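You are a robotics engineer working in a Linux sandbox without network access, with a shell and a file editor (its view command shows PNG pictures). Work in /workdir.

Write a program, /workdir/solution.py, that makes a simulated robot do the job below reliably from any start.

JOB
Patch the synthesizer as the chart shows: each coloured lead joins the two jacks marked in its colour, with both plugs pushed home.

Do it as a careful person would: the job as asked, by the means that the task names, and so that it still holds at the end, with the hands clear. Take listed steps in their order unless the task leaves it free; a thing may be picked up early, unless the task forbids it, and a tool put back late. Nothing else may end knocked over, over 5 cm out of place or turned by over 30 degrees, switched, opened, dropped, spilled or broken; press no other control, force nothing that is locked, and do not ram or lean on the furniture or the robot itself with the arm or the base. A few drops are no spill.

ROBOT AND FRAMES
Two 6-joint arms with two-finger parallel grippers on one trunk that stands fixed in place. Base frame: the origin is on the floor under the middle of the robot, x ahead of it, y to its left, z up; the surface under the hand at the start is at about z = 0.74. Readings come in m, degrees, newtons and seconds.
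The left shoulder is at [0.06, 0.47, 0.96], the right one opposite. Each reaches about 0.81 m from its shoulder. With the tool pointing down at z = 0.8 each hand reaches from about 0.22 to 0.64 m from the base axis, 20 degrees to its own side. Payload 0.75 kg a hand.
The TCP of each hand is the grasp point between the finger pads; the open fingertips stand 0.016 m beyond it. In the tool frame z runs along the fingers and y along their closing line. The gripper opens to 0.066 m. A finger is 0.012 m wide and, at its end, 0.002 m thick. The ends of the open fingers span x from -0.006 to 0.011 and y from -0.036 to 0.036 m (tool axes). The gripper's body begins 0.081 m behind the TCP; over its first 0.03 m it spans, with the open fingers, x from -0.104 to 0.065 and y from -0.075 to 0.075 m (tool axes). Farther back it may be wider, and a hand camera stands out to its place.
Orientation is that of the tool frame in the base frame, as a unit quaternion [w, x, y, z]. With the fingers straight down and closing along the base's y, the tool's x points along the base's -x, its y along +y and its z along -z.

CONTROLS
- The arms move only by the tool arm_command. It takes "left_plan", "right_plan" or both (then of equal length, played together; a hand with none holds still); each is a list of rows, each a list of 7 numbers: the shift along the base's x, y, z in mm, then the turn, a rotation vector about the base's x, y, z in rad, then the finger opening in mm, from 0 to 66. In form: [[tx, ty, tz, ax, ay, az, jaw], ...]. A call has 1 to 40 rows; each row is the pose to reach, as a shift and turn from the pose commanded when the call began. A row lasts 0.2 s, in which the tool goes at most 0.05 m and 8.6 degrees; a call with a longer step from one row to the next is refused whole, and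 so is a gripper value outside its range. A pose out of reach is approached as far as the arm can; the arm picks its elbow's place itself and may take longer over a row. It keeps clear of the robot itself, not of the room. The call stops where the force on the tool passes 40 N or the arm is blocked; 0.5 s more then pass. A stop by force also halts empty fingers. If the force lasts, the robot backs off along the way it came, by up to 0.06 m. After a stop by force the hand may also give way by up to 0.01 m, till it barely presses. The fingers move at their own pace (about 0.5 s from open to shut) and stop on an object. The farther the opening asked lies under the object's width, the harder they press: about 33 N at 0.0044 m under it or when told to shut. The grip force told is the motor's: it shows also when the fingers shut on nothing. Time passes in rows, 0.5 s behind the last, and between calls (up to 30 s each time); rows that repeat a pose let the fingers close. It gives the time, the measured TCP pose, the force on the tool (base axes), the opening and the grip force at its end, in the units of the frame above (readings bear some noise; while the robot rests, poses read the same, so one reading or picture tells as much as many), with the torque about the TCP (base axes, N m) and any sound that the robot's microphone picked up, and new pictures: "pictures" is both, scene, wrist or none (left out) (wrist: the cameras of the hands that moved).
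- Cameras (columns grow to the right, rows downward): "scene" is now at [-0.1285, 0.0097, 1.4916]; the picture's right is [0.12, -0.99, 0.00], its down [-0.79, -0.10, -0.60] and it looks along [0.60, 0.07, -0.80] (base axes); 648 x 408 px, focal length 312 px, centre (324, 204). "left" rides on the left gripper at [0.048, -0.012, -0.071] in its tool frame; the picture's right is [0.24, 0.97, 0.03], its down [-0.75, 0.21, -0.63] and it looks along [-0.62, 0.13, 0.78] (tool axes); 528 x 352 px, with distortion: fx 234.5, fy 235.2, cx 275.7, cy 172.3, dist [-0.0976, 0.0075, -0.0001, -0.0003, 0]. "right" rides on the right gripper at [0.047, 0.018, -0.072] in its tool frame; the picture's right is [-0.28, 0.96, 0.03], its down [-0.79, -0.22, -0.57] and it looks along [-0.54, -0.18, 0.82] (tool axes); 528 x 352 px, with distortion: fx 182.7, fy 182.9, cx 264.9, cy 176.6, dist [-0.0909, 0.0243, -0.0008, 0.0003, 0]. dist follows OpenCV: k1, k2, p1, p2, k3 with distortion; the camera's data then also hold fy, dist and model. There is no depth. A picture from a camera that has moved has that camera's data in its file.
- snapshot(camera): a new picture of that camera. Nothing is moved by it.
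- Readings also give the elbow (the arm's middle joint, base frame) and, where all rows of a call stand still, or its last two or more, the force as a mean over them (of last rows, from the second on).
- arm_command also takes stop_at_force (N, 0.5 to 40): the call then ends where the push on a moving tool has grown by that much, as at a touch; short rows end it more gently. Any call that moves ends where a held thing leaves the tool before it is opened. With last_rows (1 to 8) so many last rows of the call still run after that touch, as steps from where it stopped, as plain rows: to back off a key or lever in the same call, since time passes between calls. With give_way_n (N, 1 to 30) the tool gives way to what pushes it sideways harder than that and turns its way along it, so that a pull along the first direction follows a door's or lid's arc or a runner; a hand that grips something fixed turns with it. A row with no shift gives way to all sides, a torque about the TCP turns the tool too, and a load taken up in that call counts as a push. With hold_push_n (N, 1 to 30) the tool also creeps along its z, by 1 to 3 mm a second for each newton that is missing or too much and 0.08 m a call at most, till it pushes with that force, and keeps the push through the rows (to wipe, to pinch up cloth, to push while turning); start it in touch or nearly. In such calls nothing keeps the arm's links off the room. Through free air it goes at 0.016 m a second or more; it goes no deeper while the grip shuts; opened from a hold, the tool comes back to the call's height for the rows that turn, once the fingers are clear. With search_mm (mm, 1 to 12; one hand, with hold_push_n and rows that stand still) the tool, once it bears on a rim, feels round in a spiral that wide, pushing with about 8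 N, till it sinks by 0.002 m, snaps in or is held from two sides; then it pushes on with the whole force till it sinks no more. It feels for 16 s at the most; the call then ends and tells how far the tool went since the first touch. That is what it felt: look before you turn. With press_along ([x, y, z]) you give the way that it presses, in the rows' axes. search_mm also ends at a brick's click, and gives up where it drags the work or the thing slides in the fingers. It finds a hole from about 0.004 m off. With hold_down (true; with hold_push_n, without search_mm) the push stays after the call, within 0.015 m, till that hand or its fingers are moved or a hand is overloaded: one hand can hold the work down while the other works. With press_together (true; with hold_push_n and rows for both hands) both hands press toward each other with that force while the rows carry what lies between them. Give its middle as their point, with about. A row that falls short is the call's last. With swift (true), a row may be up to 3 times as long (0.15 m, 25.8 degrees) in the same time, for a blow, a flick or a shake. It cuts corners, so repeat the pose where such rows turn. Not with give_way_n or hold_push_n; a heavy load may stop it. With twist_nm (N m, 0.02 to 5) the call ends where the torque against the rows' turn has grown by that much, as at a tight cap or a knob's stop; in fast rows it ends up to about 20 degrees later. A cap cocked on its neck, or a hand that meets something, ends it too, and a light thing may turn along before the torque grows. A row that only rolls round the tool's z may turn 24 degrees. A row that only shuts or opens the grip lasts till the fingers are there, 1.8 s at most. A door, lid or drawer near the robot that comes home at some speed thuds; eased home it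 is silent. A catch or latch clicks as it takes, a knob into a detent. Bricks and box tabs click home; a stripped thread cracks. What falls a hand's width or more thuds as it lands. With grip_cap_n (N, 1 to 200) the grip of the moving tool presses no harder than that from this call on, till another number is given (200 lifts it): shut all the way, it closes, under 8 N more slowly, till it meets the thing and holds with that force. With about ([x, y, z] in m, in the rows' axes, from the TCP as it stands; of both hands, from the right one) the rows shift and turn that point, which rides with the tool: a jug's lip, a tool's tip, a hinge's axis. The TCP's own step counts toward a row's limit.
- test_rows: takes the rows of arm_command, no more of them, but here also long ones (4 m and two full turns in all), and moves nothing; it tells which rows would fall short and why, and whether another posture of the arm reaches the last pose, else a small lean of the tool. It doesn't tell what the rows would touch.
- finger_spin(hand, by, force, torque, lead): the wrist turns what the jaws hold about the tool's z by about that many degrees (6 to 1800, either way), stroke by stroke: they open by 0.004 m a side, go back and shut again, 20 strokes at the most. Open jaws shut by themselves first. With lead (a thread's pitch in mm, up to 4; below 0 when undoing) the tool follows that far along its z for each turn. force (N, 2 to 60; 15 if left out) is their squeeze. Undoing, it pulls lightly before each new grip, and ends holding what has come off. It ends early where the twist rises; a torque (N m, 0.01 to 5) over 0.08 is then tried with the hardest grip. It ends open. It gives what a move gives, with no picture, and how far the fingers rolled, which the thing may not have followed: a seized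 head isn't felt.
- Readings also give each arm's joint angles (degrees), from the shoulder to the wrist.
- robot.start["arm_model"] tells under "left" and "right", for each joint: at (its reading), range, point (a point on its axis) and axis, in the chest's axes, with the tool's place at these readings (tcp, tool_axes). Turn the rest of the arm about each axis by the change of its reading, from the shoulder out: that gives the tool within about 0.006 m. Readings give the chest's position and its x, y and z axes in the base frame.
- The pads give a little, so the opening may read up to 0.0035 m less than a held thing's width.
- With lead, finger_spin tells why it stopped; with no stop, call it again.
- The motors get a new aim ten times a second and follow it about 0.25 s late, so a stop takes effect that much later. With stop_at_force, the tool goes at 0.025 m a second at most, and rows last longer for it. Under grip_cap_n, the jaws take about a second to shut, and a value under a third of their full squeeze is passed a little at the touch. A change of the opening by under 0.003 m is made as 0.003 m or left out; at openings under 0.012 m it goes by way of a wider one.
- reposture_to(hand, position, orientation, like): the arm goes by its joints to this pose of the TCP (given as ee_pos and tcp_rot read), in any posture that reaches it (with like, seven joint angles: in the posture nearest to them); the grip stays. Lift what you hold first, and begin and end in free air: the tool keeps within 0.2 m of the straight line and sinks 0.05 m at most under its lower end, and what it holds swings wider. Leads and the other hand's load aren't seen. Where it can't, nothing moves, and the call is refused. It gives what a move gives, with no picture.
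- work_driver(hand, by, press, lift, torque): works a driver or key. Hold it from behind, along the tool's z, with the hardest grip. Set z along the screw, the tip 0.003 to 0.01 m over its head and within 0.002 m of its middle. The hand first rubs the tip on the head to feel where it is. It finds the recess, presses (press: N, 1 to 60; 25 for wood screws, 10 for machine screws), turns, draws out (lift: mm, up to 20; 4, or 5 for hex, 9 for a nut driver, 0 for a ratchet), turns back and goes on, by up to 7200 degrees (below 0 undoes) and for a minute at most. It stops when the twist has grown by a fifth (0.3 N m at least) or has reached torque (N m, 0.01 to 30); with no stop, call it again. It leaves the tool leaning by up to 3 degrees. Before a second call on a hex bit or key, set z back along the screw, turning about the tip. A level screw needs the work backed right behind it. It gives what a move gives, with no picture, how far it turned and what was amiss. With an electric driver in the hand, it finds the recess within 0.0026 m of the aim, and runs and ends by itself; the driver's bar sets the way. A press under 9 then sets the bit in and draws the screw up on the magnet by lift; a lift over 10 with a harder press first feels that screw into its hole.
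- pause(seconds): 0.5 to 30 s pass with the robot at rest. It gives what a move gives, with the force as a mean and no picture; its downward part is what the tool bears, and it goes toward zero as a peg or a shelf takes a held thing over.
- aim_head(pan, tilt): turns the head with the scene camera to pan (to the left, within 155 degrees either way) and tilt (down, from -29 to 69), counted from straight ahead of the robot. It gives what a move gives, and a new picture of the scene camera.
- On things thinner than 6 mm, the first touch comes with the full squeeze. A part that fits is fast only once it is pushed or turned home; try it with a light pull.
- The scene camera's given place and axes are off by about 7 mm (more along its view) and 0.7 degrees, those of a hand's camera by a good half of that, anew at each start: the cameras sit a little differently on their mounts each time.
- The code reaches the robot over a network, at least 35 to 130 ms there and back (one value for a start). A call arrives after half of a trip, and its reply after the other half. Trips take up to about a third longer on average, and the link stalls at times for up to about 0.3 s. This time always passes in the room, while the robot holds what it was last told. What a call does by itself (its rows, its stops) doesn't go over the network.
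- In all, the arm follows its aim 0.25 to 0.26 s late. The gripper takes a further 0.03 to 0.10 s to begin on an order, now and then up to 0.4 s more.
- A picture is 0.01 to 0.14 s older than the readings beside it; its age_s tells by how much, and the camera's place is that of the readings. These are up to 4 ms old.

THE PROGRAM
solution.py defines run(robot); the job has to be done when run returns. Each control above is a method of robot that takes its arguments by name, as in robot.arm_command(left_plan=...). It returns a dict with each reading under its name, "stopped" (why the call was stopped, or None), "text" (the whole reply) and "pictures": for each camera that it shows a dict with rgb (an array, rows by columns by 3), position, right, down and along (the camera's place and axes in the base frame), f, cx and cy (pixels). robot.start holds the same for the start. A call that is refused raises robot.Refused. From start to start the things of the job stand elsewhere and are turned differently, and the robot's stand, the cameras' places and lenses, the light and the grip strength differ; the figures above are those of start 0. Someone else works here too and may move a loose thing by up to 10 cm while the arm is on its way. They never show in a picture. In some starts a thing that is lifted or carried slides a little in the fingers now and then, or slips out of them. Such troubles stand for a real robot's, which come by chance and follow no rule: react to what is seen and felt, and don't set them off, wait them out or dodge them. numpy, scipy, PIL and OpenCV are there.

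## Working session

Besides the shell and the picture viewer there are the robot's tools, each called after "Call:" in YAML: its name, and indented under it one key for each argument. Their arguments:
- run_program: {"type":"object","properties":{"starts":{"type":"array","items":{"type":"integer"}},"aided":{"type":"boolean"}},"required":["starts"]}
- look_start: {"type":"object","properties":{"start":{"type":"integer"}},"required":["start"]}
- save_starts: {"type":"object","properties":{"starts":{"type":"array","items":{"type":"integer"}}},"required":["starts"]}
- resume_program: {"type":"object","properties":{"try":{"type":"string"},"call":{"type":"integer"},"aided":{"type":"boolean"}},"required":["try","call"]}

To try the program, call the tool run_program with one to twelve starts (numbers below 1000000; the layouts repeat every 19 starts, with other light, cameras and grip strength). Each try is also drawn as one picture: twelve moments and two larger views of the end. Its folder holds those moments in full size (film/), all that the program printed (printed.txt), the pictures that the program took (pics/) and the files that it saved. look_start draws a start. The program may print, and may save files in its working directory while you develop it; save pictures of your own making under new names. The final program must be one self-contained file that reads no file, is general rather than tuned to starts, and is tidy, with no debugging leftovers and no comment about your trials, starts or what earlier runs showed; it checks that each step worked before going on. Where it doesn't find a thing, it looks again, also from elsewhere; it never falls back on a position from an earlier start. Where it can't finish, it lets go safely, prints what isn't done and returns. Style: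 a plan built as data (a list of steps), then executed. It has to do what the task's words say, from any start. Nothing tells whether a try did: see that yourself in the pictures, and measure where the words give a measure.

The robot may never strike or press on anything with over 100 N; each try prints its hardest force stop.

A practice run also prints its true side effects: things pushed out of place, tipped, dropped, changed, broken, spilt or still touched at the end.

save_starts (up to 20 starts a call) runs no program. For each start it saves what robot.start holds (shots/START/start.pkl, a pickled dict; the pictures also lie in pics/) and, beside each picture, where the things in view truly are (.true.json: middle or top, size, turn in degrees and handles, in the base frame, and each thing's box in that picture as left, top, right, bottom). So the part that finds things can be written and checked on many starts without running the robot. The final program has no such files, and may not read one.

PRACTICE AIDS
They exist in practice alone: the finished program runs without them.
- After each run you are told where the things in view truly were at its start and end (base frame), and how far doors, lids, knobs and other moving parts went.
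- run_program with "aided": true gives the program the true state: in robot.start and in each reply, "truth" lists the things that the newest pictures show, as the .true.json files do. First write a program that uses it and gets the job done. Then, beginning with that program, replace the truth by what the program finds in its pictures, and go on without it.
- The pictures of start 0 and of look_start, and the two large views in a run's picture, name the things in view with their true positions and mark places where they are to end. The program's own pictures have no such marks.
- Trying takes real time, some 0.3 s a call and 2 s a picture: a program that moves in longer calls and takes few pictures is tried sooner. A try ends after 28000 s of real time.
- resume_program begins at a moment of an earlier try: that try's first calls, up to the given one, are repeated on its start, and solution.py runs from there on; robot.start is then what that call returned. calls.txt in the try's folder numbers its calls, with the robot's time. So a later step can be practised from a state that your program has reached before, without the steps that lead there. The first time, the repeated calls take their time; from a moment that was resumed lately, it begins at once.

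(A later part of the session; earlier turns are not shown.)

```bash
cd /workdir && ls && cat src/ORDER && wc -l src/*.py && cat build.py exp/harness.py exp/full.py
```

```text
build.py
crop.py
dev.py
ed.py
exp
km.py
mont.py
o.sh
pics
runs
shots
solution.py
src
src_old
start0
t.py
t2.py
v
vw.py
kin cam panel colour chart plug arm room calib pick hand seat plan
  184 src/arm.py
  113 src/calib.py
   61 src/cam.py
   72 src/chart.py
   47 src/colour.py
  128 src/hand.py
  195 src/kin.py
  144 src/panel.py
  201 src/pick.py
   79 src/plan.py
  141 src/plug.py
  177 src/room.py
   96 src/seat.py
 1638 total
import sys,base64,os
# build.py exp [try call]
mods=open('/workdir/src/ORDER').read().split()
s=''.join(open(f'/workdir/src/{m}.py').read() for m in mods)
s+=open('/workdir/exp/harness.py').read()+open(f'/workdir/exp/{sys.argv[1]}.py').read()
if len(sys.argv)>2:
    s+=f"\nRESUME_CALL={sys.argv[3]}\nSTATE={base64.b64encode(open(f'/workdir/runs/{sys.argv[2]}/state_{sys.argv[3]}.bin','rb').read())!r}\n"
else: s+="\nRESUME_CALL=0\nSTATE=None\n"
s+="LEADS=%s\n"%os.environ.get('LEADS',9)
open('/workdir/solution.py','w').write(s)
compile(s,'solution.py','exec')


# ---------------------------------------------------------------- development harness
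import pickle, builtins, traceback, base64, zlib, io
np.set_printoptions(precision=4, suppress=True, linewidth=200)
rad = np.radians
_out = open("out.txt", "w")
def print(*a, **k): builtins.print(*a, **k, file=_out, flush=True)
class _Pickler(pickle.Pickler):
    def persistent_id(self, o):
        if isinstance(o, Proxy): return "robot"
        if isinstance(o, type) and globals().get(o.__name__) is o and o.__module__ == Proxy.__module__: return o.__name__
class _Unpickler(pickle.Unpickler):
    def persistent_load(self, p): return PROXY if p == "robot" else globals()[p]
def _dumps(o):
    b = io.BytesIO(); _Pickler(b).dump(o); return zlib.compress(b.getvalue(), 1)
def checkpoint(state, tag=""):
    open("state_%d.bin" % PROXY.n, "wb").write(_dumps(state)); print("CHECKPOINT", PROXY.n, tag)
def keep(name, o):
    open("keep_%d_%s.bin" % (PROXY.n, name), "wb").write(_dumps(o))
def note(*a):
    print("[%d t=%.0f]" % (PROXY.n, PROXY.t), *a)
class Proxy:
    def __init__(self, robot):
        self.r = robot; self.start = robot.start; self.Refused = robot.Refused; self.log = []; self.n = RESUME_CALL; self.t = 0; self.rig = None
    def __getattr__(self, name):
        f = getattr(self.r, name)
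        def g(**kw):
            self.n += 1
            r = f(**kw)
            self.t = r.get("time", self.t)
            e = dict(r); e["pictures"] = {c: {**p, "rgb": zlib.crc32(np.ascontiguousarray(p["rgb"]).tobytes())} for c, p in (r.get("pictures") or {}).items()}
            self.log.append((self.n, name, kw, e))
            extra = [l for l in r.get("text", "").split("\n") if any(w in l for w in ("sound", "heard", "short", "stopp", "click", "thud"))]
            if extra: note("   >>", extra)
            return r
        return g
def run(robot):
    global PROXY
    PROXY = Proxy(robot)
    try:
        main(PROXY, _Unpickler(io.BytesIO(zlib.decompress(base64.b64decode(STATE)))).load() if STATE else None)
    except Exception:
        print("\n".join(l for l in traceback.format_exc().split("\n")[3:] if l.strip(" ~^"))); builtins.print("EXC")
    finally:
        pickle.dump(PROXY.log, open("log.pkl", "wb"))
def show(arm, goal=None, tag=""):
    t = arm.tool
    e = "" if goal is None else "err %s %s" % (((t - goal)[:3, 3] * 1000).round(1), np.degrees(rotvec(t[:3, :3] @ goal[:3, :3].T)).round(1))
    note(tag, arm.hand, t[:3, 3], e, "q", np.degrees(arm.q).round(), "F", arm.force, "open", arm.opening)
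def grasp_on(plug,s,h,phi,depth=.009):
    a=plug[:3,2];h=unit(h-np.dot(h,a)*a)
    ax=frame(a*np.cos(phi)+h*np.sin(phi),a*np.sin(phi)-h*np.cos(phi))
    return pose(ax,plug[:3,3]+a*s-ax@[.002,0,depth])
def moved(T,d): return pose(T[:3,:3],T[:3,3]+d)
def pshow(tag,p,arm,sc=None):
    h=inverse(arm.tool)@p
    note(tag,np.round(sc,2) if sc else '',p[:3,3],p[:3,2],'in',arm.hand,(h[:3,3]*1e3).round(1),np.degrees([np.arctan2(h[0,2],h[2,2]),h[1,2]]).round(1))
import sys, time
def _f(x, k=1, n=1):
    return " ".join(("%%.%df" % n) % v for v in np.ravel(x) * k)
def _caller(d=2):
    f = sys._getframe(d)
    while f.f_code.co_name in ("feasible", "w", "<lambda>", "<genexpr>", "go", "reach", "<listcomp>"): f = f.f_back
    return f.f_code.co_name
def _wrap(owner, name, after):
    d = owner if isinstance(owner, dict) else None
    f = d[name] if d else getattr(owner, name)
    def w(*a, **k):
        t0 = time.process_time(); r = f(*a, **k); after(_caller(), r, time.process_time() - t0, *a, **k); return r
    if d: d[name] = w
    else: setattr(owner, name, w)
VIEWS, FITS, G = {}, [], globals()
def _seen(who, v, dt, rig, arm=None):
    v.picture["n"] = PROXY.n
    VIEWS[PROXY.n] = dict(who=who if who != "shot" else _caller(4), cam=arm.hand if arm else "scene", place=v.place, tool=arm.tool if arm else None, jaw=arm.opening if arm else 0, colour=NOW[0],
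                          picture={**v.picture, "rgb": cv2.imencode(".jpg", v.rgb, [cv2.IMWRITE_JPEG_QUALITY, 96, cv2.IMWRITE_JPEG_SAMPLING_FACTOR, cv2.IMWRITE_JPEG_SAMPLING_FACTOR_444])[1]})
def _fit(who, r, dt, shots, guess, spread, *a, **k):
    FITS.append(dict(who=who, n=[s.view.picture["n"] for s in shots], colour=shots[0].colour, guess=guess, spread=spread, plug=r[0], scores=r[1]))
    d = inverse(guess) @ r[0]
    if who != "fitted": note("  fit", who, _f(r[1], 1, 2), "d", _f(d[:3, 3], 1e3), "tilt", _f(d[:2, 2], 57.3))
def _min(who, r, dt, *a, **k):
    if who not in ("plan_seating", "find_chart", "search_plug"): note("  opt", who, "%.1f" % r[1], _f(r[0], 1, 2) if len(r[0]) < 12 else "", "cpu %.1f" % dt)
def _move(who, r, dt, rig, paths, *a, **k):
    note("  mv", who, *["%s %s e %s F %s o %.1f" % (m.hand[0], _f(m.tool[:3, 3], 1e3, 0), _f((m.tool - m.kin.forward(p[-1]))[:3, 3], 1e3), _f(rig.reply[m.hand + "_force"], 1, 0), m.opening * 1e3) for m, p in paths.items()])
def _held(arm): return "held %s phi %.1f" % (_f(arm.held[:3, 3], 1e3), np.degrees(np.arctan2(arm.held[0, 2], arm.held[2, 2])))
NOW = [None]
_wrap(Rig, "look", _seen); _wrap(Rig, "look_round", _seen); _wrap(G, "find_plug", _fit); _wrap(G, "minimise", _min); _wrap(Rig, "move", _move)
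_wrap(Rig, "grip", lambda who, r, dt, rig, arm, jaw: note("  grip", arm.hand[0], jaw, "%.1f" % (arm.opening * 1e3), "F", _f(rig.reply[arm.hand + "_force"], 1, 0)))
_wrap(G, "close_on", lambda who, r, dt, rig, arm, *a: note("  closed", _held(arm)))
_wrap(G, "sight_panel", lambda who, r, dt, v, panel, *a: note("  rings", who, r and len(r[1])))
_wrap(G, "take_aim", lambda who, r, dt, rig, arm, *a: note("  aim", _held(arm), "fix", _f(apply(r, arm.tool[:3, 3]) - arm.tool[:3, 3], 1e3)))
_wrap(G, "loose_plugs", lambda who, r, dt, *a: note("  loose", [(_f(p[:3, 3], 1e3, 0), fl, round(s, 2)) for p, fl, s in r]))
_wrap(G, "press", lambda who, r, dt, rig, arm, tool, jack, *a: note(" PRESS", a, rig.snapped, _f((arm.tool @ arm.held)[:3, 3] - rig.room.jacks[jack], 1e3)))
def _announce(name):
    f = G[name]
    def w(rig, *a, **k):
        note(name.upper(), *[getattr(x, "hand", x) for x in a if isinstance(x, (str, int, Arm))]); return f(rig, *a, **k)
    G[name] = w
for _n in ("pick_up", "hand_over", "catch_other_end", "plug_in", "recover"): _announce(_n)
_advance = advance
def advance(rig, step, *a):
    NOW[0] = step.colour
    for arm in rig.arms: arm.picture = {**arm.picture, "rgb": arm.picture["rgb"] * 0}
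    rig.head_picture = {**rig.head_picture, "rgb": rig.head_picture["rgb"] * 0}; rig.reply = {**rig.reply, "pictures": None}
    checkpoint((rig, PLAN)); return _advance(rig, step, *a)
def main(robot, state):
    global PLAN
    try:
        if state: rig, PLAN = state
        else:
            rig = Rig(robot); survey_room(rig); PLAN = make_plan(study_chart(rig))
        for step in PLAN[:LEADS]:
            if not carry_out(rig, step): print("GAVE UP", step.colour); break
        else: overlook(rig)
        print("SEATED", len(rig.room.seated))
    finally:
        pickle.dump((VIEWS, FITS), open("views.pkl", "wb"))
```

```bash
cd /workdir && cat src/kin.py src/cam.py src/plug.py
```

```text
"""Patch the synthesizer as its chart shows, with one hand that plugs in and one that hands it the plugs."""
from collections import namedtuple

import cv2
import numpy as np
from scipy.optimize import linear_sum_assignment
from scipy.spatial.transform import Rotation

# ---------------------------------------------------------------------------------------------- geometry

UP = np.array([0.0, 0.0, 1.0])
LEVEL = np.array([1.0, 1.0, 0.0])
X, Y, Z = 0, 1, 2


class Trouble(Exception):
    """A step did not work."""


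def length(v):
    return np.linalg.norm(v, axis=-1)


def unit(v):
    return np.asarray(v, float) / (length(v)[..., None] + 1e-12)


def dot(a, b):
    return np.sum(a * b, axis=-1)


def vector(x, y, z):
    return np.stack(np.broadcast_arrays(x, y, z), -1).astype(float)


def heading(angle):
    return vector(np.cos(angle), np.sin(angle), 0)


def bearing(v):
    return np.arctan2(v[..., 1], v[..., 0])


def wrap(angle):
    return (angle + np.pi) % (2 * np.pi) - np.pi


def turn(spin):
    return Rotation.from_rotvec(spin).as_matrix()


def rotvec(matrix):
    return Rotation.from_matrix(matrix).as_rotvec()


def about(axis, angle):
    out, i, j = np.zeros(np.shape(angle) + (3, 3)), (axis + 1) % 3, (axis + 2) % 3
    out[..., axis, axis] = 1
    out[..., i, i] = out[..., j, j] = np.cos(angle)
    out[..., j, i], out[..., i, j] = np.sin(angle), -np.sin(angle)
    return out


def pose(rotation=np.eye(3), position=np.zeros(3)):
    out = np.zeros(np.broadcast_shapes(np.shape(rotation)[:-2], np.shape(position)[:-1]) + (4, 4))
    out[..., :3, :3], out[..., :3, 3], out[..., 3, 3] = rotation, position, 1
    return out


def inverse(t):
    return np.linalg.inv(t)


def apply(t, points):
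    turned = np.asarray(points, float) @ np.swapaxes(t[..., :3, :3], -1, -2)
    return turned + (t[..., :3, 3] if np.ndim(points) == 1 else t[..., None, :3, 3])


def shifted(t, shift):
    return pose(t[..., :3, :3], t[..., :3, 3] + shift)


def nudged(t, change):
    """A pose turned about its own origin by change[:3] and shifted by change[3:6], in the base's axes."""
    return pose(turn(change[..., :3]) @ t[:3, :3], t[:3, 3] + change[..., 3:6])


def frame(z, x):
    z = unit(z)
    x = unit(x - np.dot(x, z) * z)
    return np.column_stack([x, np.cross(z, x), z])


def leaning(azimuth, tilt):
    """Tool axes with the fingers `tilt` off straight down toward `azimuth`, camera underneath."""
    return about(Z, azimuth) @ about(Y, np.pi - tilt)


def sheet(xs, ys, z=0.0):
    return vector(xs[:, None], ys[None, :], z)


def box_gap(points, low, high):
    """Distance from points to a box; negative inside it."""
    out = np.maximum(np.subtract(low, points), np.subtract(points, high))
    return length(np.maximum(out, 0)) + np.minimum(out.max(axis=-1), 0)


def excess(value, limit, scale):
    """A cost that is nothing up to `limit` and 1 at `scale` beyond it."""
    return (np.maximum(value - limit, 0) / scale) ** 2


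def minimise(cost, centres, spread, count=600, rounds=8):
    """The values near one of the centres that cost least, and their cost; `cost` takes many rows at once."""
    dice = np.random.default_rng(0)
    centres, spread = np.atleast_2d(centres), np.asarray(spread, float)
    trials = np.vstack([centres, centres[np.arange(count) % len(centres)] + dice.normal(size=(count, len(spread))) * spread])
    for shrink in np.geomspace(0.6, 0.05, rounds):
        best = trials[np.argsort(cost(trials))[:10]]
        steps = dice.normal(size=(150, len(spread))) * (dice.random((150, len(spread))) < 0.6)
        trials = np.vstack([best, np.repeat(best, 15, axis=0) + steps * spread * shrink])
    costs = cost(trials)
    return trials[np.argmin(costs)], float(costs.min())


class Kinematics:
    """One arm as waist, shoulder, elbow and a z-y-z wrist; angles in radians, one set or many."""
    USED = [0, 1, 3, 4, 5, 6]

    def __init__(self, model, chest):
        point = apply(chest, np.array(model["point"])[self.USED])
        flip = np.sign(model["axis"][0][2])
        self.sign = np.array([flip, 1, 1, flip, 1, flip])
        self.range = np.sort(np.radians(model["range"])[self.USED] * self.sign[:, None])
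        q = self.read(model["at"])
        self.shoulder = point[1]
        self.upper = (about(Z, q[0]) @ about(Y, q[1])).T @ (point[2] - point[1]) * [1, 0, 1]
        self.fore = length(point[4] - point[2])
        self.hand = length(apply(chest, model["tcp"]) - point[4])

    def read(self, degrees):
        return np.radians(degrees)[self.USED] * self.sign

    def chain(self, q):
        r = about(Z, q[..., 0]) @ about(Y, q[..., 1])
        elbow = self.shoulder + r @ self.upper
        r = r @ about(Y, q[..., 2])
        wrist = elbow + r[..., 2] * self.fore
        r = r @ about(Z, q[..., 3]) @ about(Y, q[..., 4]) @ about(Z, q[..., 5])
        return elbow, wrist, pose(r, wrist + r[..., 2] * self.hand)

    def forward(self, q):
        return self.chain(q)[2]

    def solve(self, tool):
        """Joint angles, elbow up, for tool poses; beyond the arm's reach the elbow's angle leaves its range."""
        d = tool[..., :3, 3] - tool[..., :3, 2] * self.hand - self.shoulder
        a, b = length(self.upper), self.fore
        c = np.clip(length(d), abs(a - b) + 1e-3, a + b - 1e-6)
        crook = np.arctan2(self.upper[0], self.upper[2])
        lift = np.arctan2(length(d[..., :2]), d[..., 2]) - np.arccos((a * a + c * c - b * b) / (2 * a * c)) - crook
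        elbow = np.pi - np.arccos((a * a + b * b - c * c) / (2 * a * b)) + crook - 3 * (length(d) - c)
        r = about(Y, -lift - elbow) @ about(Z, -bearing(d)) @ tool[..., :3, :3]
        return np.stack([bearing(d), lift, elbow, bearing(r[..., 2]), np.arccos(np.clip(r[..., 2, 2], -1, 1)),
                         np.arctan2(r[..., 2, 1], -r[..., 2, 0])], -1)

    def leeway(self, q):
        """How far each joint is from its ends, a stretched elbow and a straight wrist; negative if too near."""
        low = np.maximum(self.range[:, 0] + 0.15, [-9, -9, 0.5, -9, 0.22, -9])
        return np.minimum(q - low, self.range[:, 1] - 0.15 - q)

    def strain(self, q):
        leeway = self.leeway(q)
        return np.sum(excess(-leeway, -0.3, 0.25) + excess(-leeway, -0.08, 0.015), axis=-1)

    def axes(self, q):
        elbow, wrist, tool = self.chain(q)
        waist = about(Z, q[0])
        forearm = waist @ about(Y, q[1] + q[2]) @ about(Z, q[3])
        return (np.array([UP, waist[:, 1], waist[:, 1], forearm[:, 2], forearm[:, 1], tool[:3, 2]]),
                np.array([self.shoulder, self.shoulder, elbow, wrist, wrist, wrist]))

    def torques(self, q, point, force):
        axes, pivots = self.axes(q)
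        return dot(axes, np.cross(point - pivots, force))

    def weight(self, q):
        """Rough torques (N m) of the arm's own weight."""
        elbow, wrist, tool = self.chain(q)
        out = np.zeros(6)
        for newtons, point, joints in ((7.8, 0.3 * self.shoulder + 0.7 * elbow, 2), (7.2, 0.37 * elbow + 0.63 * wrist, 3),
                                       (6.5, apply(tool, [-0.01, 0, -0.1]), 6)):
            out[:joints] += self.torques(q, point, -UP * newtons)[:joints]
        return out


class View:
    """A picture with its lens and its camera's pose."""

    def __init__(self, picture, place=None):
        self.picture, self.rgb = picture, picture["rgb"]
        self.f = np.array([picture["f"], picture.get("fy", picture["f"])], float)
        self.centre = np.array([picture["cx"], picture["cy"]], float) - 0.5
        self.dist = np.array(picture.get("dist", np.zeros(5)), float)
        self.told = pose(frame(picture["along"], np.array(picture["right"])), picture["position"])
        self.place = self.told if place is None else place

    def at(self, place):
        return View(self.picture, place)

    @property
    def eye(self):
        return self.place[:3, 3]

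    def bend(self, x, y):
        k1, k2, p1, p2, k3 = self.dist
        r2 = np.minimum(x * x + y * y, 3.0)
        gain = 1 + r2 * (k1 + r2 * (k2 + r2 * k3))
        return gain, 2 * p1 * x * y + p2 * (r2 + 2 * x * x), p1 * (r2 + 2 * y * y) + 2 * p2 * x * y

    def depth(self, points):
        return (np.asarray(points) - self.eye) @ self.place[:3, 2]

    def project(self, points):
        p = (np.asarray(points, float) - self.eye) @ self.place[:3, :3]
        z = np.maximum(p[..., 2], 1e-4)
        x, y = np.clip(p[..., 0] / z, -20, 20), np.clip(p[..., 1] / z, -20, 20)
        gain, dx, dy = self.bend(x, y)
        return np.stack([x * gain + dx, y * gain + dy], -1) * self.f + self.centre

    def rays(self, pixels):
        n = (np.asarray(pixels, float) - self.centre) / self.f
        x, y = n[..., 0], n[..., 1]
        for _ in range(12):
            gain, dx, dy = self.bend(x, y)
            x, y = (n[..., 0] - dx) / gain, (n[..., 1] - dy) / gain
        return unit(np.stack([x, y, np.ones_like(x)], -1)) @ self.place[:3, :3].T

    def on_plane(self, pixels, point, normal=UP):
        rays = self.rays(pixels)
        return self.eye + rays * (np.dot(point - self.eye, normal) / (rays @ normal))[..., None]

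    def inside(self, pixels, margin=2):
        h, w = self.rgb.shape[:2]
        return np.all((pixels > margin) & (pixels < np.array([w, h]) - 1 - margin), axis=-1)


def sample(image, pixels, outside=0):
    """Bilinear values of an image at an array of (column, row) places."""
    flat = np.asarray(pixels, np.float32).reshape(-1, 2)
    padded = np.concatenate([flat, np.zeros((-len(flat) % 256, 2), np.float32)]).reshape(-1, 256, 2)
    if not len(flat):
        return np.zeros(pixels.shape[:-1] + image.shape[2:], image.dtype)
    values = cv2.remap(image, padded, None, cv2.INTER_LINEAR, borderValue=(outside,) * 4)
    return values.reshape((-1,) + image.shape[2:])[:len(flat)].reshape(pixels.shape[:-1] + image.shape[2:])


# A plug's frame has its origin in the body's front face and z toward the tip; nominal measures.
PIN_LENGTH, PIN_RADIUS, BODY_LENGTH, BODY_RADIUS, TAIL_LENGTH = 0.028, 0.003, 0.0255, 0.00665, 0.0365
CABLE_RADIUS, CABLE_LENGTH = 0.0021, 0.305
BODY_MIDDLE = np.array([0.0, 0.0, -BODY_LENGTH / 2])
LYING = np.array([0.02, 0.15, 0.001, 0.003, 0.003])    # doubt about a plug that lies flat with its x upward
SIDE, FRONT, REAR = 0, 1, -1


def contour_marks():
    """Places on a plug's outline: (along the axis, radius, kind, sine of the angle round it, is coloured)."""
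    marks = [(s, BODY_RADIUS, SIDE, 1, 1) for s in np.linspace(0.002 - BODY_LENGTH, -0.002, 8)]
    marks += [(-BODY_LENGTH - s, 0.00425 - 0.13 * s, SIDE, 1, 1) for s in (0.005, 0.007, 0.009)]
    marks += [(0, BODY_RADIUS, FRONT, sine, 1) for sine in (0.1, 0.3, 0.55, 0.7, 0.82)]
    marks += [(-BODY_LENGTH, BODY_RADIUS, REAR, sine, 1) for sine in (0.76, 0.84)]
    marks += [(s, PIN_RADIUS, SIDE, 1, 0) for s in np.linspace(0.009, PIN_LENGTH - 0.003, 6)]
    marks += [(PIN_LENGTH, 0.0018, FRONT, sine, 0) for sine in (0.15, 0.45)]
    return np.vstack([marks, np.array(marks) * [1, 1, 1, -1, 1]])


MARKS = contour_marks()
COLOURED = MARKS[:, 4] > 0


def outline(eye, points, axes, size, marks):
    """For plugs seen from `eye`: the marks' places and their outward directions across the line of sight."""
    along, radius, kind, sine = marks[:, 0] * size, marks[:, 1] * size, marks[:, 2], marks[:, 3]
    to_eye = eye - points
    height = np.sum(to_eye * axes, axis=1, keepdims=True)
    near = to_eye - height * axes
    distance = np.maximum(np.linalg.norm(near, axis=1, keepdims=True), 0.01)
    near = near / distance
    cosine = np.where(kind == SIDE, radius / distance, np.sqrt(1 - sine ** 2) * kind * np.sign(along - height))
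    sine = np.sign(sine) * np.sqrt(1 - cosine ** 2)
    near, across, axes = near[:, None], np.cross(axes, near)[:, None], axes[:, None]
    radial = cosine[..., None] * near + sine[..., None] * across
    places = points[:, None] + along[:, None] * axes + radius[:, None] * radial
    sight = places - eye
    rim = unit(np.sum(sight * radial, -1, keepdims=True) * axes - np.sum(sight * axes, -1, keepdims=True) * radial)
    rim *= np.sign(np.sum(rim * axes, -1, keepdims=True)) * kind[:, None]
    return places, np.where((kind == SIDE)[:, None], radial, rim)


def varied(plug, changes):
    """Places and axes of a plug after (tilt to x, tilt to y, shift x, y, z) in its own frame."""
    tilt = np.linalg.norm(changes[:, :2], axis=1, keepdims=True)
    return apply(plug, changes[:, 2:]), np.hstack([changes[:, :2] * np.sinc(tilt / np.pi), np.cos(tilt)]) @ plug[:3, :3].T


def varied_pose(plug, change):
    points, axes = varied(plug, change[None])
    return pose(frame(axes[0], plug[:3, 0]), points[0])


class Shot:
    """A view made ready for finding the plugs of one colour."""

    def __init__(self, view, tint, colour, size):
        self.view, self.tint, self.size, self.colour = view, tint, size, colour
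        self.image = cv2.GaussianBlur(view.rgb.astype(np.float32), (0, 0), 0.7)
        self.like = tint.likeness(self.image, colour)
        self.layers = np.dstack([np.sqrt(self.image + 10), self.like])

    def scores(self, points, axes):
        """From 0 to 1: how much of each plug's outline is an edge with the lead's colour on its inner side."""
        places, outward = outline(self.view.eye, points, axes, self.size, MARKS[COLOURED][::2])
        step = np.maximum(0.0016, 1.2 * np.linalg.norm(points - self.view.eye, axis=1) / self.view.f[0])[:, None, None]
        inner, outer = (sample(self.layers, self.view.project(places + way * step * outward)) for way in (-1, 1))
        contrast = np.sum((inner[..., :3] - outer[..., :3]) ** 2, axis=-1)
        contrast = contrast / (contrast + 0.7)
        if self.colour != "white":
            contrast = 0.25 * contrast + 0.75 * (1 - outer[..., 3])
        stations = np.array([-0.033, -0.028, -0.02, -0.012, -0.005, 0.012, 0.018, 0.024]) * self.size
        core = sample(self.like, self.view.project(points[:, None] + stations[:, None] * axes[:, None]))
        bare_pin = 1 - 0.3 * core[:, 5:].mean(axis=1) * (self.colour != "white")
        return (0.75 * np.mean(inner[..., 3] * contrast, axis=1) + 0.25) * core[:, :5].mean(axis=1) * bare_pin

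    def edges(self, plug, reach):
        """Edges near the outline: places, outward directions, how far out each lies, a pixel's size there, trust."""
        places, outward = (a[0] for a in outline(self.view.eye, plug[None, :3, 3], plug[None, :3, 2], self.size, MARKS))
        pixels = self.view.project(places)
        normals = self.view.project(places + 0.001 * outward) - pixels
        scale = 0.001 / (np.linalg.norm(normals, axis=1) + 1e-6)
        offsets = np.arange(-14, 15) * 0.5
        lines = sample(np.dstack([self.image, self.like]), pixels[:, None] + offsets[:, None] * unit(normals)[:, None])
        slope = np.linalg.norm(lines[:, 5:-3, :3] - lines[:, 3:-5, :3], axis=-1)
        inner, outer = lines[:, :-8, 3], lines[:, 8:, 3] * (0.3 if self.colour == "white" else 0.9)
        fitting = np.where(COLOURED[:, None], inner * (1 - outer), 0.5)
        peaks = (slope > np.roll(slope, 1, axis=1)) & (slope >= np.roll(slope, -1, axis=1))
        merit = peaks * fitting * slope ** 2 / (slope ** 2 + 100) * np.exp(-0.5 * (offsets[4:-4] / reach) ** 2)
        rows, best = np.arange(len(MARKS)), 1 + np.argmax(merit[:, 1:-1], axis=1)
        found = offsets[4 + best] + 0.5 * vertex(slope[rows, best - 1], slope[rows, best], slope[rows, best + 1])
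        seen = self.view.inside(pixels, 5) & (self.view.depth(places) > 0.02)
        return places, outward, found * scale, scale, merit[rows, best] * seen


def search_plug(shots, guess, spread):
    """The change to a guessed plug pose that best matches the shots; `spread` is the guess's doubt."""
    dice = np.random.default_rng(0)
    changes = dice.normal(size=(5000 if max(spread[2:]) > 0.01 else 1200, 5)) * spread * 1.3
    step = np.minimum(spread, [0.15, 0.15, 0.004, 0.004, 0.004])
    for shrink in (1.0, 0.6, 0.35, 0.2, 0.0):
        merit = np.mean([shot.scores(*varied(guess, changes)) for shot in shots], axis=0)
        best = changes[np.argsort(0.008 * np.sum((changes / spread) ** 2, axis=1) - merit)[:20]]
        changes = np.vstack([best, np.repeat(best, 14, axis=0) + dice.normal(size=(280, 5)) * step * shrink])
    return best[0]


def refine_plug(shots, guess, spread, change, slack=0.001):
    """Fit the outline to the edges. All shots but the first may be out of place by `slack`."""
    doubt = np.r_[spread, np.tile([0.25, slack, slack, slack], len(shots))]
    doubt[6:9] = 1e-6
    values = np.r_[change, np.zeros(4 * len(shots))]
    plug, shifts = varied_pose(guess, change), np.random.default_rng(0).normal(size=(200, 3)) * 1.5
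    for first, shot in zip(range(10, len(values), 4), shots[1:]):
        merit = shot.scores(plug[:3, 3] + shifts * slack, np.tile(plug[:3, 2], (len(shifts), 1))) - 0.015 * dot(shifts, shifts)
        values[first:first + 3] = shifts[np.argmax(merit)] * slack
    for reach in (3.0, 3.0, 2.0, 2.0, 1.3, 1.0, 1.0):
        plug = varied_pose(guess, values[:5])
        axis = plug[:3, 2]
        spins = np.cross(axis, varied(guess, values[:5] + 1e-4 * np.eye(5)[:2])[1]) / 1e-4
        firmness, pull = np.diag(doubt ** -2.0), -values / doubt ** 2
        for first, shot in zip(range(5, len(values), 4), shots):
            shifted = pose(plug[:3, :3], plug[:3, 3] + values[first + 1:first + 4])
            places, outward, miss, scale, trust = shot.edges(shifted, reach)
            slope = np.zeros((len(MARKS), len(values)))
            slope[:, :2], slope[:, 2:5] = np.cross(places - shifted[:3, 3], outward) @ spins.T, outward @ guess[:3, :3]
            slope[:, first], slope[:, first + 1:first + 4] = scale * COLOURED, outward
            miss = miss - values[first] * slope[:, first]
            weight = trust * (COLOURED | (reach < 1.5)) / (0.4 * scale) ** 2 / (1 + (miss / scale / (0.5 * reach)) ** 2)
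            firmness, pull = firmness + slope.T * weight @ slope, pull + slope.T * weight @ miss
        values = values + np.linalg.solve(firmness, pull)
    return varied_pose(guess, values[:5])


def find_plug(shots, guess, spread, slack=0.001):
    """The pose of the plug near a guess, and how well each shot shows it."""
    spread = np.asarray(spread, float)
    plug = refine_plug(shots, guess, spread, search_plug(shots[:1] if slack > 0.002 else shots, guess, spread), slack)
    return plug, [float(shot.scores(plug[None, :3, 3], plug[None, :3, 2])[0]) for shot in shots]
```

```bash
cd /workdir && cat src/arm.py src/room.py
```

```text
# ---------------------------------------------------------------------------------------------- the arms

STIFFNESS = np.array([45.0, 215.0, 220.0, 55.0, 88.0, 15.0])     # N m per rad that a joint lags its aim
STICTION = np.radians([0.31, 0.53, 0.39, 0.09, 0.07, 0.27])       # lag at which a joint begins to move
SAG = np.array([0.0, 0.64, 0.62, 0.73, 0.78, 0.0])               # share of the arm's weight that makes it sag
WIDE = 66.0


class Arm:
    """One arm: where it truly is, what it holds, and the aims that bring its soft, sticky joints to a place."""

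    def __init__(self, hand, start):
        self.hand, self.side = hand, 1 if hand == "left" else -1
        self.kin = Kinematics(start["arm_model"][hand], pose(np.array(start["chest axes"]).T, start["chest position"]))
        self.offset, self.way, self.lag_error = np.zeros(6), np.zeros(6), np.zeros((2, 6))
        self.jaw, self.tint = WIDE, Tint()
        self.hold, self.held = None, None    # the kind of hold on a plug, and that plug's pose in the tool's frame
        self.picture = start["pictures"][hand]
        self.update(start)
        self.told_mount = self.mount = inverse(self.kin.forward(self.reading)) @ View(self.picture).told
        self.guess_aim()

    def update(self, reply):
        joints = self.kin.read(reply[self.hand + "_joint angles"])
        tool = self.kin.forward(joints)
        axes, pivots = self.kin.axes(joints)
        slope = np.cross(axes, tool[:3, 3] - pivots).T
        self.reading = joints + np.linalg.pinv(slope, 0.05) @ (reply[self.hand + "_ee_pos"] - tool[:3, 3])
        self.opening = reply[self.hand + "_opening"]

    def guess_aim(self):
        self.aim, self.aim_known = self.kin.forward(self.reading), False

    @property
    def q(self):
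        return self.reading + self.offset

    @property
    def tool(self):
        return self.kin.forward(self.q)

    @property
    def view(self):
        return View(self.picture, self.tool @ self.mount)

    def lag(self, q, way):
        """How far the aim has to lie beyond q for joints that arrive there going this way (-1, 0, 1)."""
        learnt = (self.lag_error[0] * (1 - way) + self.lag_error[1] * (1 + way)) / 2
        return -SAG * self.kin.weight(q) / STIFFNESS + way * STICTION + learnt

    def straight(self, *tools):
        """Joint angles along straight lines through tool poses."""
        path = [self.q]
        for tool in tools:
            first = self.kin.forward(path[-1])
            change = np.r_[rotvec(tool[:3, :3] @ first[:3, :3].T), tool[:3, 3] - first[:3, 3]]
            count = 1 + int(max(length(change[:3]) / 0.1, length(change[3:]) / 0.015))
            path.extend(self.kin.solve(nudged(first, np.outer(np.arange(1, count + 1) / count, change))))
        if self.kin.leeway(np.array(path[1:])).min() < -0.1 or np.abs(np.diff(path, axis=0)).max() > 1.0:
            raise Trouble("the %s arm cannot go straight there" % self.hand)
        return path[1:]

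    def rows(self, path, jaw, loads):
        """Rows of arm_command for joint angles and added joint torques, and the aim that they end at."""
        rows, last, aim = [], self.q, self.aim
        for q, load in zip(path, loads):
            moving = np.abs(q - last) > 0.0012
            self.way = np.where(moving, np.sign(q - last), self.way if rows else 0.0)
            last = np.where(moving, q, last)
            aim = self.kin.forward(q - self.offset + self.lag(q, self.way) + load / STIFFNESS)
            change = np.r_[(aim[:3, 3] - self.aim[:3, 3]) * 1000, rotvec(aim[:3, :3] @ self.aim[:3, :3].T), jaw]
            rows.append([float(value) for value in change])
        return rows, aim

    def learn_lag(self, goal):
        """After a free move, take up what the joints that moved fell short by."""
        short = goal - self.q
        for joint in np.nonzero((self.way != 0) & (np.abs(short) < 0.025))[0]:
            self.lag_error[int(self.way[joint] > 0), joint] += 0.08 * short[joint]
        self.lag_error = np.clip(self.lag_error, -0.015, 0.015)


class Rig:
    """Both arms and the head, with what is known of the room."""

    def __init__(self, robot):
        self.robot, self.reply = robot, robot.start
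        self.arms = [Arm(hand, robot.start) for hand in ("left", "right")]
        self.head_picture, self.head_error, self.head_tint = robot.start["pictures"]["scene"], pose(), Tint()
        self.room, self.snapped = None, False

    def call(self, control, **arguments):
        try:
            self.reply = getattr(self.robot, control)(**arguments)
        except self.robot.Refused as refusal:
            raise Trouble("%s was refused: %s" % (control, refusal))
        for arm in self.arms:
            arm.update(self.reply)
        self.snapped |= "snap" in str(self.reply.get("heard"))
        return self.reply

    def other(self, arm):
        return self.arms[arm is self.arms[0]]

    @property
    def scene(self):
        view = View(self.head_picture)
        return view.at(view.told @ self.head_error)

    def look_round(self):
        self.head_picture = self.robot.snapshot(camera="scene")["pictures"]["scene"]
        return self.scene

    def look(self, arm):
        arm.picture = self.robot.snapshot(camera=arm.hand)["pictures"][arm.hand]
        return arm.view

    def shot(self, arm, colour):
        return Shot(self.look(arm), arm.tint, colour, self.room.size)

    def fix_aim(self, arm):
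        """In free air: give the arm an aim in absolute terms, so that it is known exactly."""
        if not arm.aim_known:
            aim = arm.kin.forward(arm.reading + arm.lag(arm.q, np.zeros(6)))
            self.call("reposture_to", hand=arm.hand, position=aim[:3, 3].tolist(),
                      orientation=np.roll(Rotation.from_matrix(aim[:3, :3]).as_quat(), 1).tolist(),
                      like=list(self.reply[arm.hand + "_joint angles"]))
            arm.aim, arm.aim_known = aim, True

    def command(self, plans):
        if self.call("arm_command", **{arm.hand + "_plan": rows for arm, rows in plans.items()})["stopped"]:
            for arm in plans:
                arm.guess_aim()
            raise Trouble("a move was stopped: %s" % self.reply["stopped"])

    def play(self, paths, loads=0.0):
        """Send one joint set a row to each of the given arms."""
        count = max(len(path) for path in paths.values())
        for first in range(0, count, 40):
            part, plans, aims = slice(first, first + 40), {}, {}
            for arm, path in paths.items():
                plans[arm], aims[arm] = arm.rows(path[part], arm.jaw, np.broadcast_to(loads, (count, 6))[part])
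            self.command(plans)
            for arm in paths:
                arm.aim = aims[arm]

    def move(self, paths, speed=0.2, free=True):
        """Take arms along equally many joint waypoints, easing in and out; `speed` is the top speed in m/s."""
        corners = np.array([np.vstack([arm.q, path]) for arm, path in paths.items()]).swapaxes(0, 1)
        dense = np.vstack([corners[:1]] + [np.linspace(a, b, 2 + int(np.abs(b - a).max() / 0.1))[1:]
                                           for a, b in zip(corners, corners[1:])]).swapaxes(0, 1)
        steps = np.diff([arm.kin.forward(joints) for arm, joints in zip(paths, dense)], axis=1)
        spin = min(0.6, 0.15 + 4 * speed)
        clock = np.r_[0, np.cumsum(1e-6 + np.max([length(steps[..., :3, 3]) / speed,
                                                  length(length(steps[..., :3, :3])) / np.sqrt(2) / spin,
                                                  np.abs(np.diff(dense, axis=1)).max(axis=2) / (1.3 * spin)], axis=(0, 1)))]
        count = int(np.ceil(clock[-1] / 0.2)) + 2
        pace = np.minimum(1, np.minimum(np.arange(1, count + 1) / 2, np.arange(count, 0, -1) / 3 - 0.2))
        times = np.cumsum(pace) / pace.sum() * clock[-1]
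        self.play({arm: np.column_stack([np.interp(times, clock, joint) for joint in joints.T])
                   for arm, joints in zip(paths, dense)})
        for arm, path in paths.items():
            if free and arm.aim_known:
                arm.learn_lag(path[-1])

    def go(self, arm, *tools, speed=0.06, free=True):
        self.move({arm: arm.straight(*tools)}, speed, free)

    def reach(self, arm, tool, within=0.001):
        """Go straight to a pose in free air, and mend what the joints' friction leaves."""
        for _ in range(3):
            self.go(arm, tool, speed=0.05)
            miss = length(arm.tool[:3, 3] - tool[:3, 3])
            if miss < within:
                return
            if miss > 0.005:
                arm.guess_aim()
                self.fix_aim(arm)

    def grip(self, arm, jaw):
        arm.jaw = float(jaw)
        self.command({arm: [[0.0] * 6 + [arm.jaw]]})


# ---------------------------------------------------------------------------------------------- keeping clear

def finger_balls():
    """Balls that fill a shut finger: x, y, z, radius."""
    balls = []
    for back in (0.001, 0.005, 0.011, 0.019, 0.03, 0.044, 0.06):
        radius = 0.001 + 0.125 * back
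        for x in np.linspace(-0.002 - 0.535 * back + radius, 0.008 + 0.293 * back - radius, 3):
            balls.append((x, 0.25 * back, 0.016 - back, radius))
    return np.array(balls)


FINGER = finger_balls()
ROUGH_FINGER = np.array([(3, 2, 8, 8), (0, 7, -12, 16), (-4, 14, -45, 28)]) / 1000
HAND = np.array([(49, 0, -72, 22), (30, 0, -95, 20), (-45, 0, -108, 24), (-82, 0, -107, 29), (0, 0, -135, 35),
                 (0, 0, -170, 32)] + [(0, y, -100, 27) for y in (-54, -18, 18, 54)]) / 1000
PLUG_BALLS = np.array([(0, 0, -19, 6.6), (0, 0, -6, 6.6), (0, 0, 11, 3), (0, 0, 25, 3)]) / 1000
PLATFORM_EDGE, PLATFORM_TOP, WALLS = 0.20, 0.835, 0.66
CABLE_BEND, ARCH_HEIGHT = 0.022, 0.065


def arm_balls(arm, q, jaw, rough):
    """Centres, radii and wished clearances of balls that fill an arm from the elbow on; if rough, with its plug."""
    elbow, wrist, tool = arm.kin.chain(q)
    finger, hand = (ROUGH_FINGER if rough else FINGER) + [0, jaw / 2000, 0, 0], HAND.copy()
    hand[:2, 1] = arm.mount[1, 3]
    local = np.vstack([finger, finger * [1, -1, 1, 1], hand])
    if rough and arm.hold:
        local = np.vstack([local, np.column_stack([apply(arm.held, PLUG_BALLS[:, :3]), PLUG_BALLS[:, 3]])])
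    forearm = wrist[:, None] + np.linspace(0, 0.8, 5)[:, None] * (elbow - wrist)[:, None]
    wished = np.clip(0.0025 - 0.11 * local[:, 2], 0.001, 0.015)
    return np.hstack([apply(tool, local[:, :3]), forearm]), np.r_[local[:, 3], [0.038] * 5], np.r_[wished, [0.015] * 5]


def hanging(plug, size):
    """Points along a lead that hangs from a plug; the last two are the other plug's front face and tip."""
    tail = -plug[..., :3, 2]
    along = np.r_[0.02, 0.045, 0.07, 0.1, 0.14, 0.18, 0.22, 0.26, CABLE_LENGTH + np.cumsum([0, TAIL_LENGTH, PIN_LENGTH])]
    first = np.arccos(np.clip(-tail[..., 2:], -1, 1))
    angle = 4 * np.arctan(np.tan(first / 4) * np.exp(-along * size / CABLE_BEND))
    out = 2 * CABLE_BEND * (np.sin(first / 2) - np.sin(angle / 2))
    drop = along * size - 2 * CABLE_BEND * (np.cos(angle / 2) - np.cos(first / 2))
    return (apply(plug, -UP * TAIL_LENGTH * size)[..., None, :]
            + out[..., None] * unit(tail * LEVEL)[..., None, :] - drop[..., None] * UP)


def slack(plug, mate, size):
    """How much cable is to spare between the two plugs of a lead."""
    chord = apply(mate, -UP * TAIL_LENGTH * size) - apply(plug, -UP * TAIL_LENGTH * size)
    bends = sum(1 - np.sqrt(0.501 - 0.5 * dot(unit(chord), axis)) for axis in (plug[..., :3, 2], -mate[..., :3, 2]))
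    return CABLE_LENGTH * size - length(chord) - 2 * CABLE_BEND * bends


def least_share(points, radii, wished, others, other_radii, other_wished):
    """The least clearance between two sets of balls, as a share of the wished one."""
    squares = dot(points, points)[..., None] + dot(others, others)[:, None] - 2 * points @ others.swapaxes(1, 2)
    return ((np.sqrt(np.abs(squares)) - np.add.outer(radii, other_radii)) / np.add.outer(wished, other_wished)).min(axis=(1, 2))


def nearness(share):
    """The cost of a clearance that is this share of the wished one."""
    return 4 * np.clip(1 - share, 0, 1) ** 2 + 25 * np.log1p(np.maximum(0.3 - share, 0))


class Room:
    """The synthesizer with the plugs in it, the chart and the table."""

    def __init__(self, panel, size):
        self.panel, self.size = panel, size
        self.chart, self.chart_size = None, 1.0
        self.seated = {}    # jack: colour
        self.anchor = None  # the jack that already holds the lead at hand

    @property
    def table(self):
        return self.panel[2, 3] - CASE_HEIGHT * self.size

    @property
    def jacks(self):
        return apply(self.panel, JACKS * self.size)

    def home(self, jack, forward=0.0):
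        """The pose of a plug that is pushed home."""
        return pose(leaning(forward, 0), self.jacks[jack])

    def from_plugs(self, points):
        """Level distance from points to the nearest seated plug."""
        if not self.seated:
            return np.ones(points.shape[:-1])
        places, points = self.jacks[list(self.seated), :2], points[..., :2]
        return np.sqrt(np.abs(dot(points, points) + (dot(places, places) - 2 * points @ places.T).min(axis=-1)))

    def gap(self, points):
        """Distance from points to the nearest hard thing but the table."""
        local = apply(inverse(self.panel), points) / self.size
        case = box_gap(local, [CASE_FRONT, -CASE_SIDE, -1], [CASE_BACK, CASE_SIDE, 0])
        knobs = box_gap(local, KNOBS[-1] - [0.01, 0.01, 1], KNOBS[0] + [0.01, 0.01, 0.02])
        plugs = box_gap(np.stack([self.from_plugs(points) / self.size, local[..., 2]], -1), -1, [BODY_RADIUS, 0.03])
        chart = box_gap(apply(inverse(self.chart), points) / self.chart_size, [0, -CHART_SIDE, -0.1], [CHART_HEIGHT, CHART_SIDE, 0])
        platform = box_gap(points[..., ::2], -1, [PLATFORM_EDGE, PLATFORM_TOP])
        return np.min([self.size * np.min([case, knobs, plugs], axis=0), chart, platform, WALLS - np.abs(points[..., 1])], axis=0)

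    def arch_gap(self, points):
        """Distance from points to the space that the cables of the seated plugs may fill."""
        return np.maximum(self.from_plugs(points) - 0.04, points[..., 2] - self.panel[2, 3] - ARCH_HEIGHT * self.size)

    def shows_table(self, eye, points, panel_too):
        """Which points on the table are not hidden from an eye by the chart (or the synthesizer)."""
        def crossing(plane, size):
            start, ends = apply(inverse(plane), eye), apply(inverse(plane), points)
            return (start + (ends - start) * start[2] / (start[2] - ends[..., 2:]))[..., :2] / size

        clear = box_gap(crossing(self.chart, self.chart_size), [0, -CHART_SIDE], [CHART_HEIGHT, CHART_SIDE]) > 0.003
        case = box_gap(crossing(self.panel, self.size), [CASE_FRONT - 0.03, -CASE_SIDE], [CASE_BACK, CASE_SIDE]) < 0
        return clear & ~(case & panel_too)


def arm_crowding(room, arm, q, jaw, wary=0.0):
    """How near rows of joint angles bring an arm to its limits and to things; `wary` (m) wishes more room."""
    points, radii, wished = arm_balls(arm, q, jaw, wary)
    gaps = np.minimum(room.gap(points), points[..., 2] - room.table) - radii
    bulk = slice(0 if wary else 2 * len(FINGER), None)
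    return (arm.kin.strain(q) + nearness((gaps / (wished + wary)).min(axis=1))
            + excess((radii[bulk] - room.arch_gap(points[:, bulk])).max(axis=1), -wary / 2, 0.025))


def crowding(rig, postures, jaws=None, wary=0.0, fixed=None):
    """The same for postures {arm: joint angles}, with the lead and with the other arm, which stays (or is at `fixed`)."""
    room, cost, shapes, plugs = rig.room, 0.0, {}, {}
    for arm in rig.arms:
        q = np.atleast_2d(postures.get(arm, arm.q if fixed is None else fixed))
        jaw = (jaws or {}).get(arm, max(arm.jaw, arm.opening * 1000))
        points, radii, wished = arm_balls(arm, q, jaw, wary)
        shapes[arm] = points, radii, wished + 0.001 + wary / 2
        if arm.hold:
            plugs[arm] = arm.kin.forward(q) @ arm.held
        if arm in postures:
            cost = cost + arm_crowding(room, arm, q, jaw, wary)
    if np.min(length(shapes[rig.arms[0]][0][:, 0] - shapes[rig.arms[1]][0][:, 0])) < 0.45:
        cost = cost + nearness(least_share(*shapes[rig.arms[0]], *shapes[rig.arms[1]]))
    ends = list(plugs.values()) + ([] if room.anchor is None else [room.home(room.anchor)])
    if len(ends) > 1:
        return cost + excess(-slack(ends[0], ends[1], room.size), -0.025, 0.02)
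    for arm, plug in plugs.items():
        lead = hanging(plug, room.size)
        lead[..., 2] = np.maximum(lead[..., 2], room.table)
        gaps, cable = np.minimum(room.gap(lead), room.arch_gap(lead)).min(axis=1), lead[:, :None if wary else -3]
        cost = cost + (arm in postures) * np.log1p(excess(-gaps, -0.02 - wary / 2, 0.012))
        cost = cost + 0.3 * nearness(least_share(cable, [CABLE_RADIUS], [0.008], *shapes[rig.other(arm)]))
    return cost


def travel(rig, goals, speed=0.2):
    """Take arms to joint angles {arm: angles} together, on a curve that keeps clear of things."""
    arms, share = list(goals), np.linspace(0, 1, 19)[1:, None]
    bows = np.hstack([3 * share * (1 - share) ** 2, 3 * share ** 2 * (1 - share)])

    def curves(values):
        bulges = values.reshape(-1, len(arms), 2, 6)
        return {arm: arm.q + share * (goals[arm] - arm.q) + bows @ bulges[:, i] for i, arm in enumerate(arms)}

    def along(values, wary=0.02):
        return crowding(rig, {arm: q.reshape(-1, 6) for arm, q in curves(values).items()}, wary=wary).reshape(len(values), -1)

    values = np.zeros(12 * len(arms))
    costs = along(values[None])[0]
    if np.any(costs > 1 + np.maximum(costs[0] * (1 - 4 * share[:, 0] ** 2), costs[-1] * (1 - 4 * (1 - share[:, 0]) ** 2))):
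        values = minimise(lambda v: along(v).mean(axis=1) + 0.25 * dot(v, v), values, [0.3] * len(values), 150, 7)[0]
        if along(values[None], 0.0).max() > 20 + crowding(rig, {arm: arm.q for arm in arms})[0]:
            raise Trouble("there is no clear way for the %s arm" % arms[0].hand)
    rig.move({arm: q[0] for arm, q in curves(values[None]).items()}, speed)


def parked(arm):
    return arm.kin.solve(pose(leaning(-0.2 * arm.side, 0.35), [0.37, 0.42 * arm.side, 1.12]))
```

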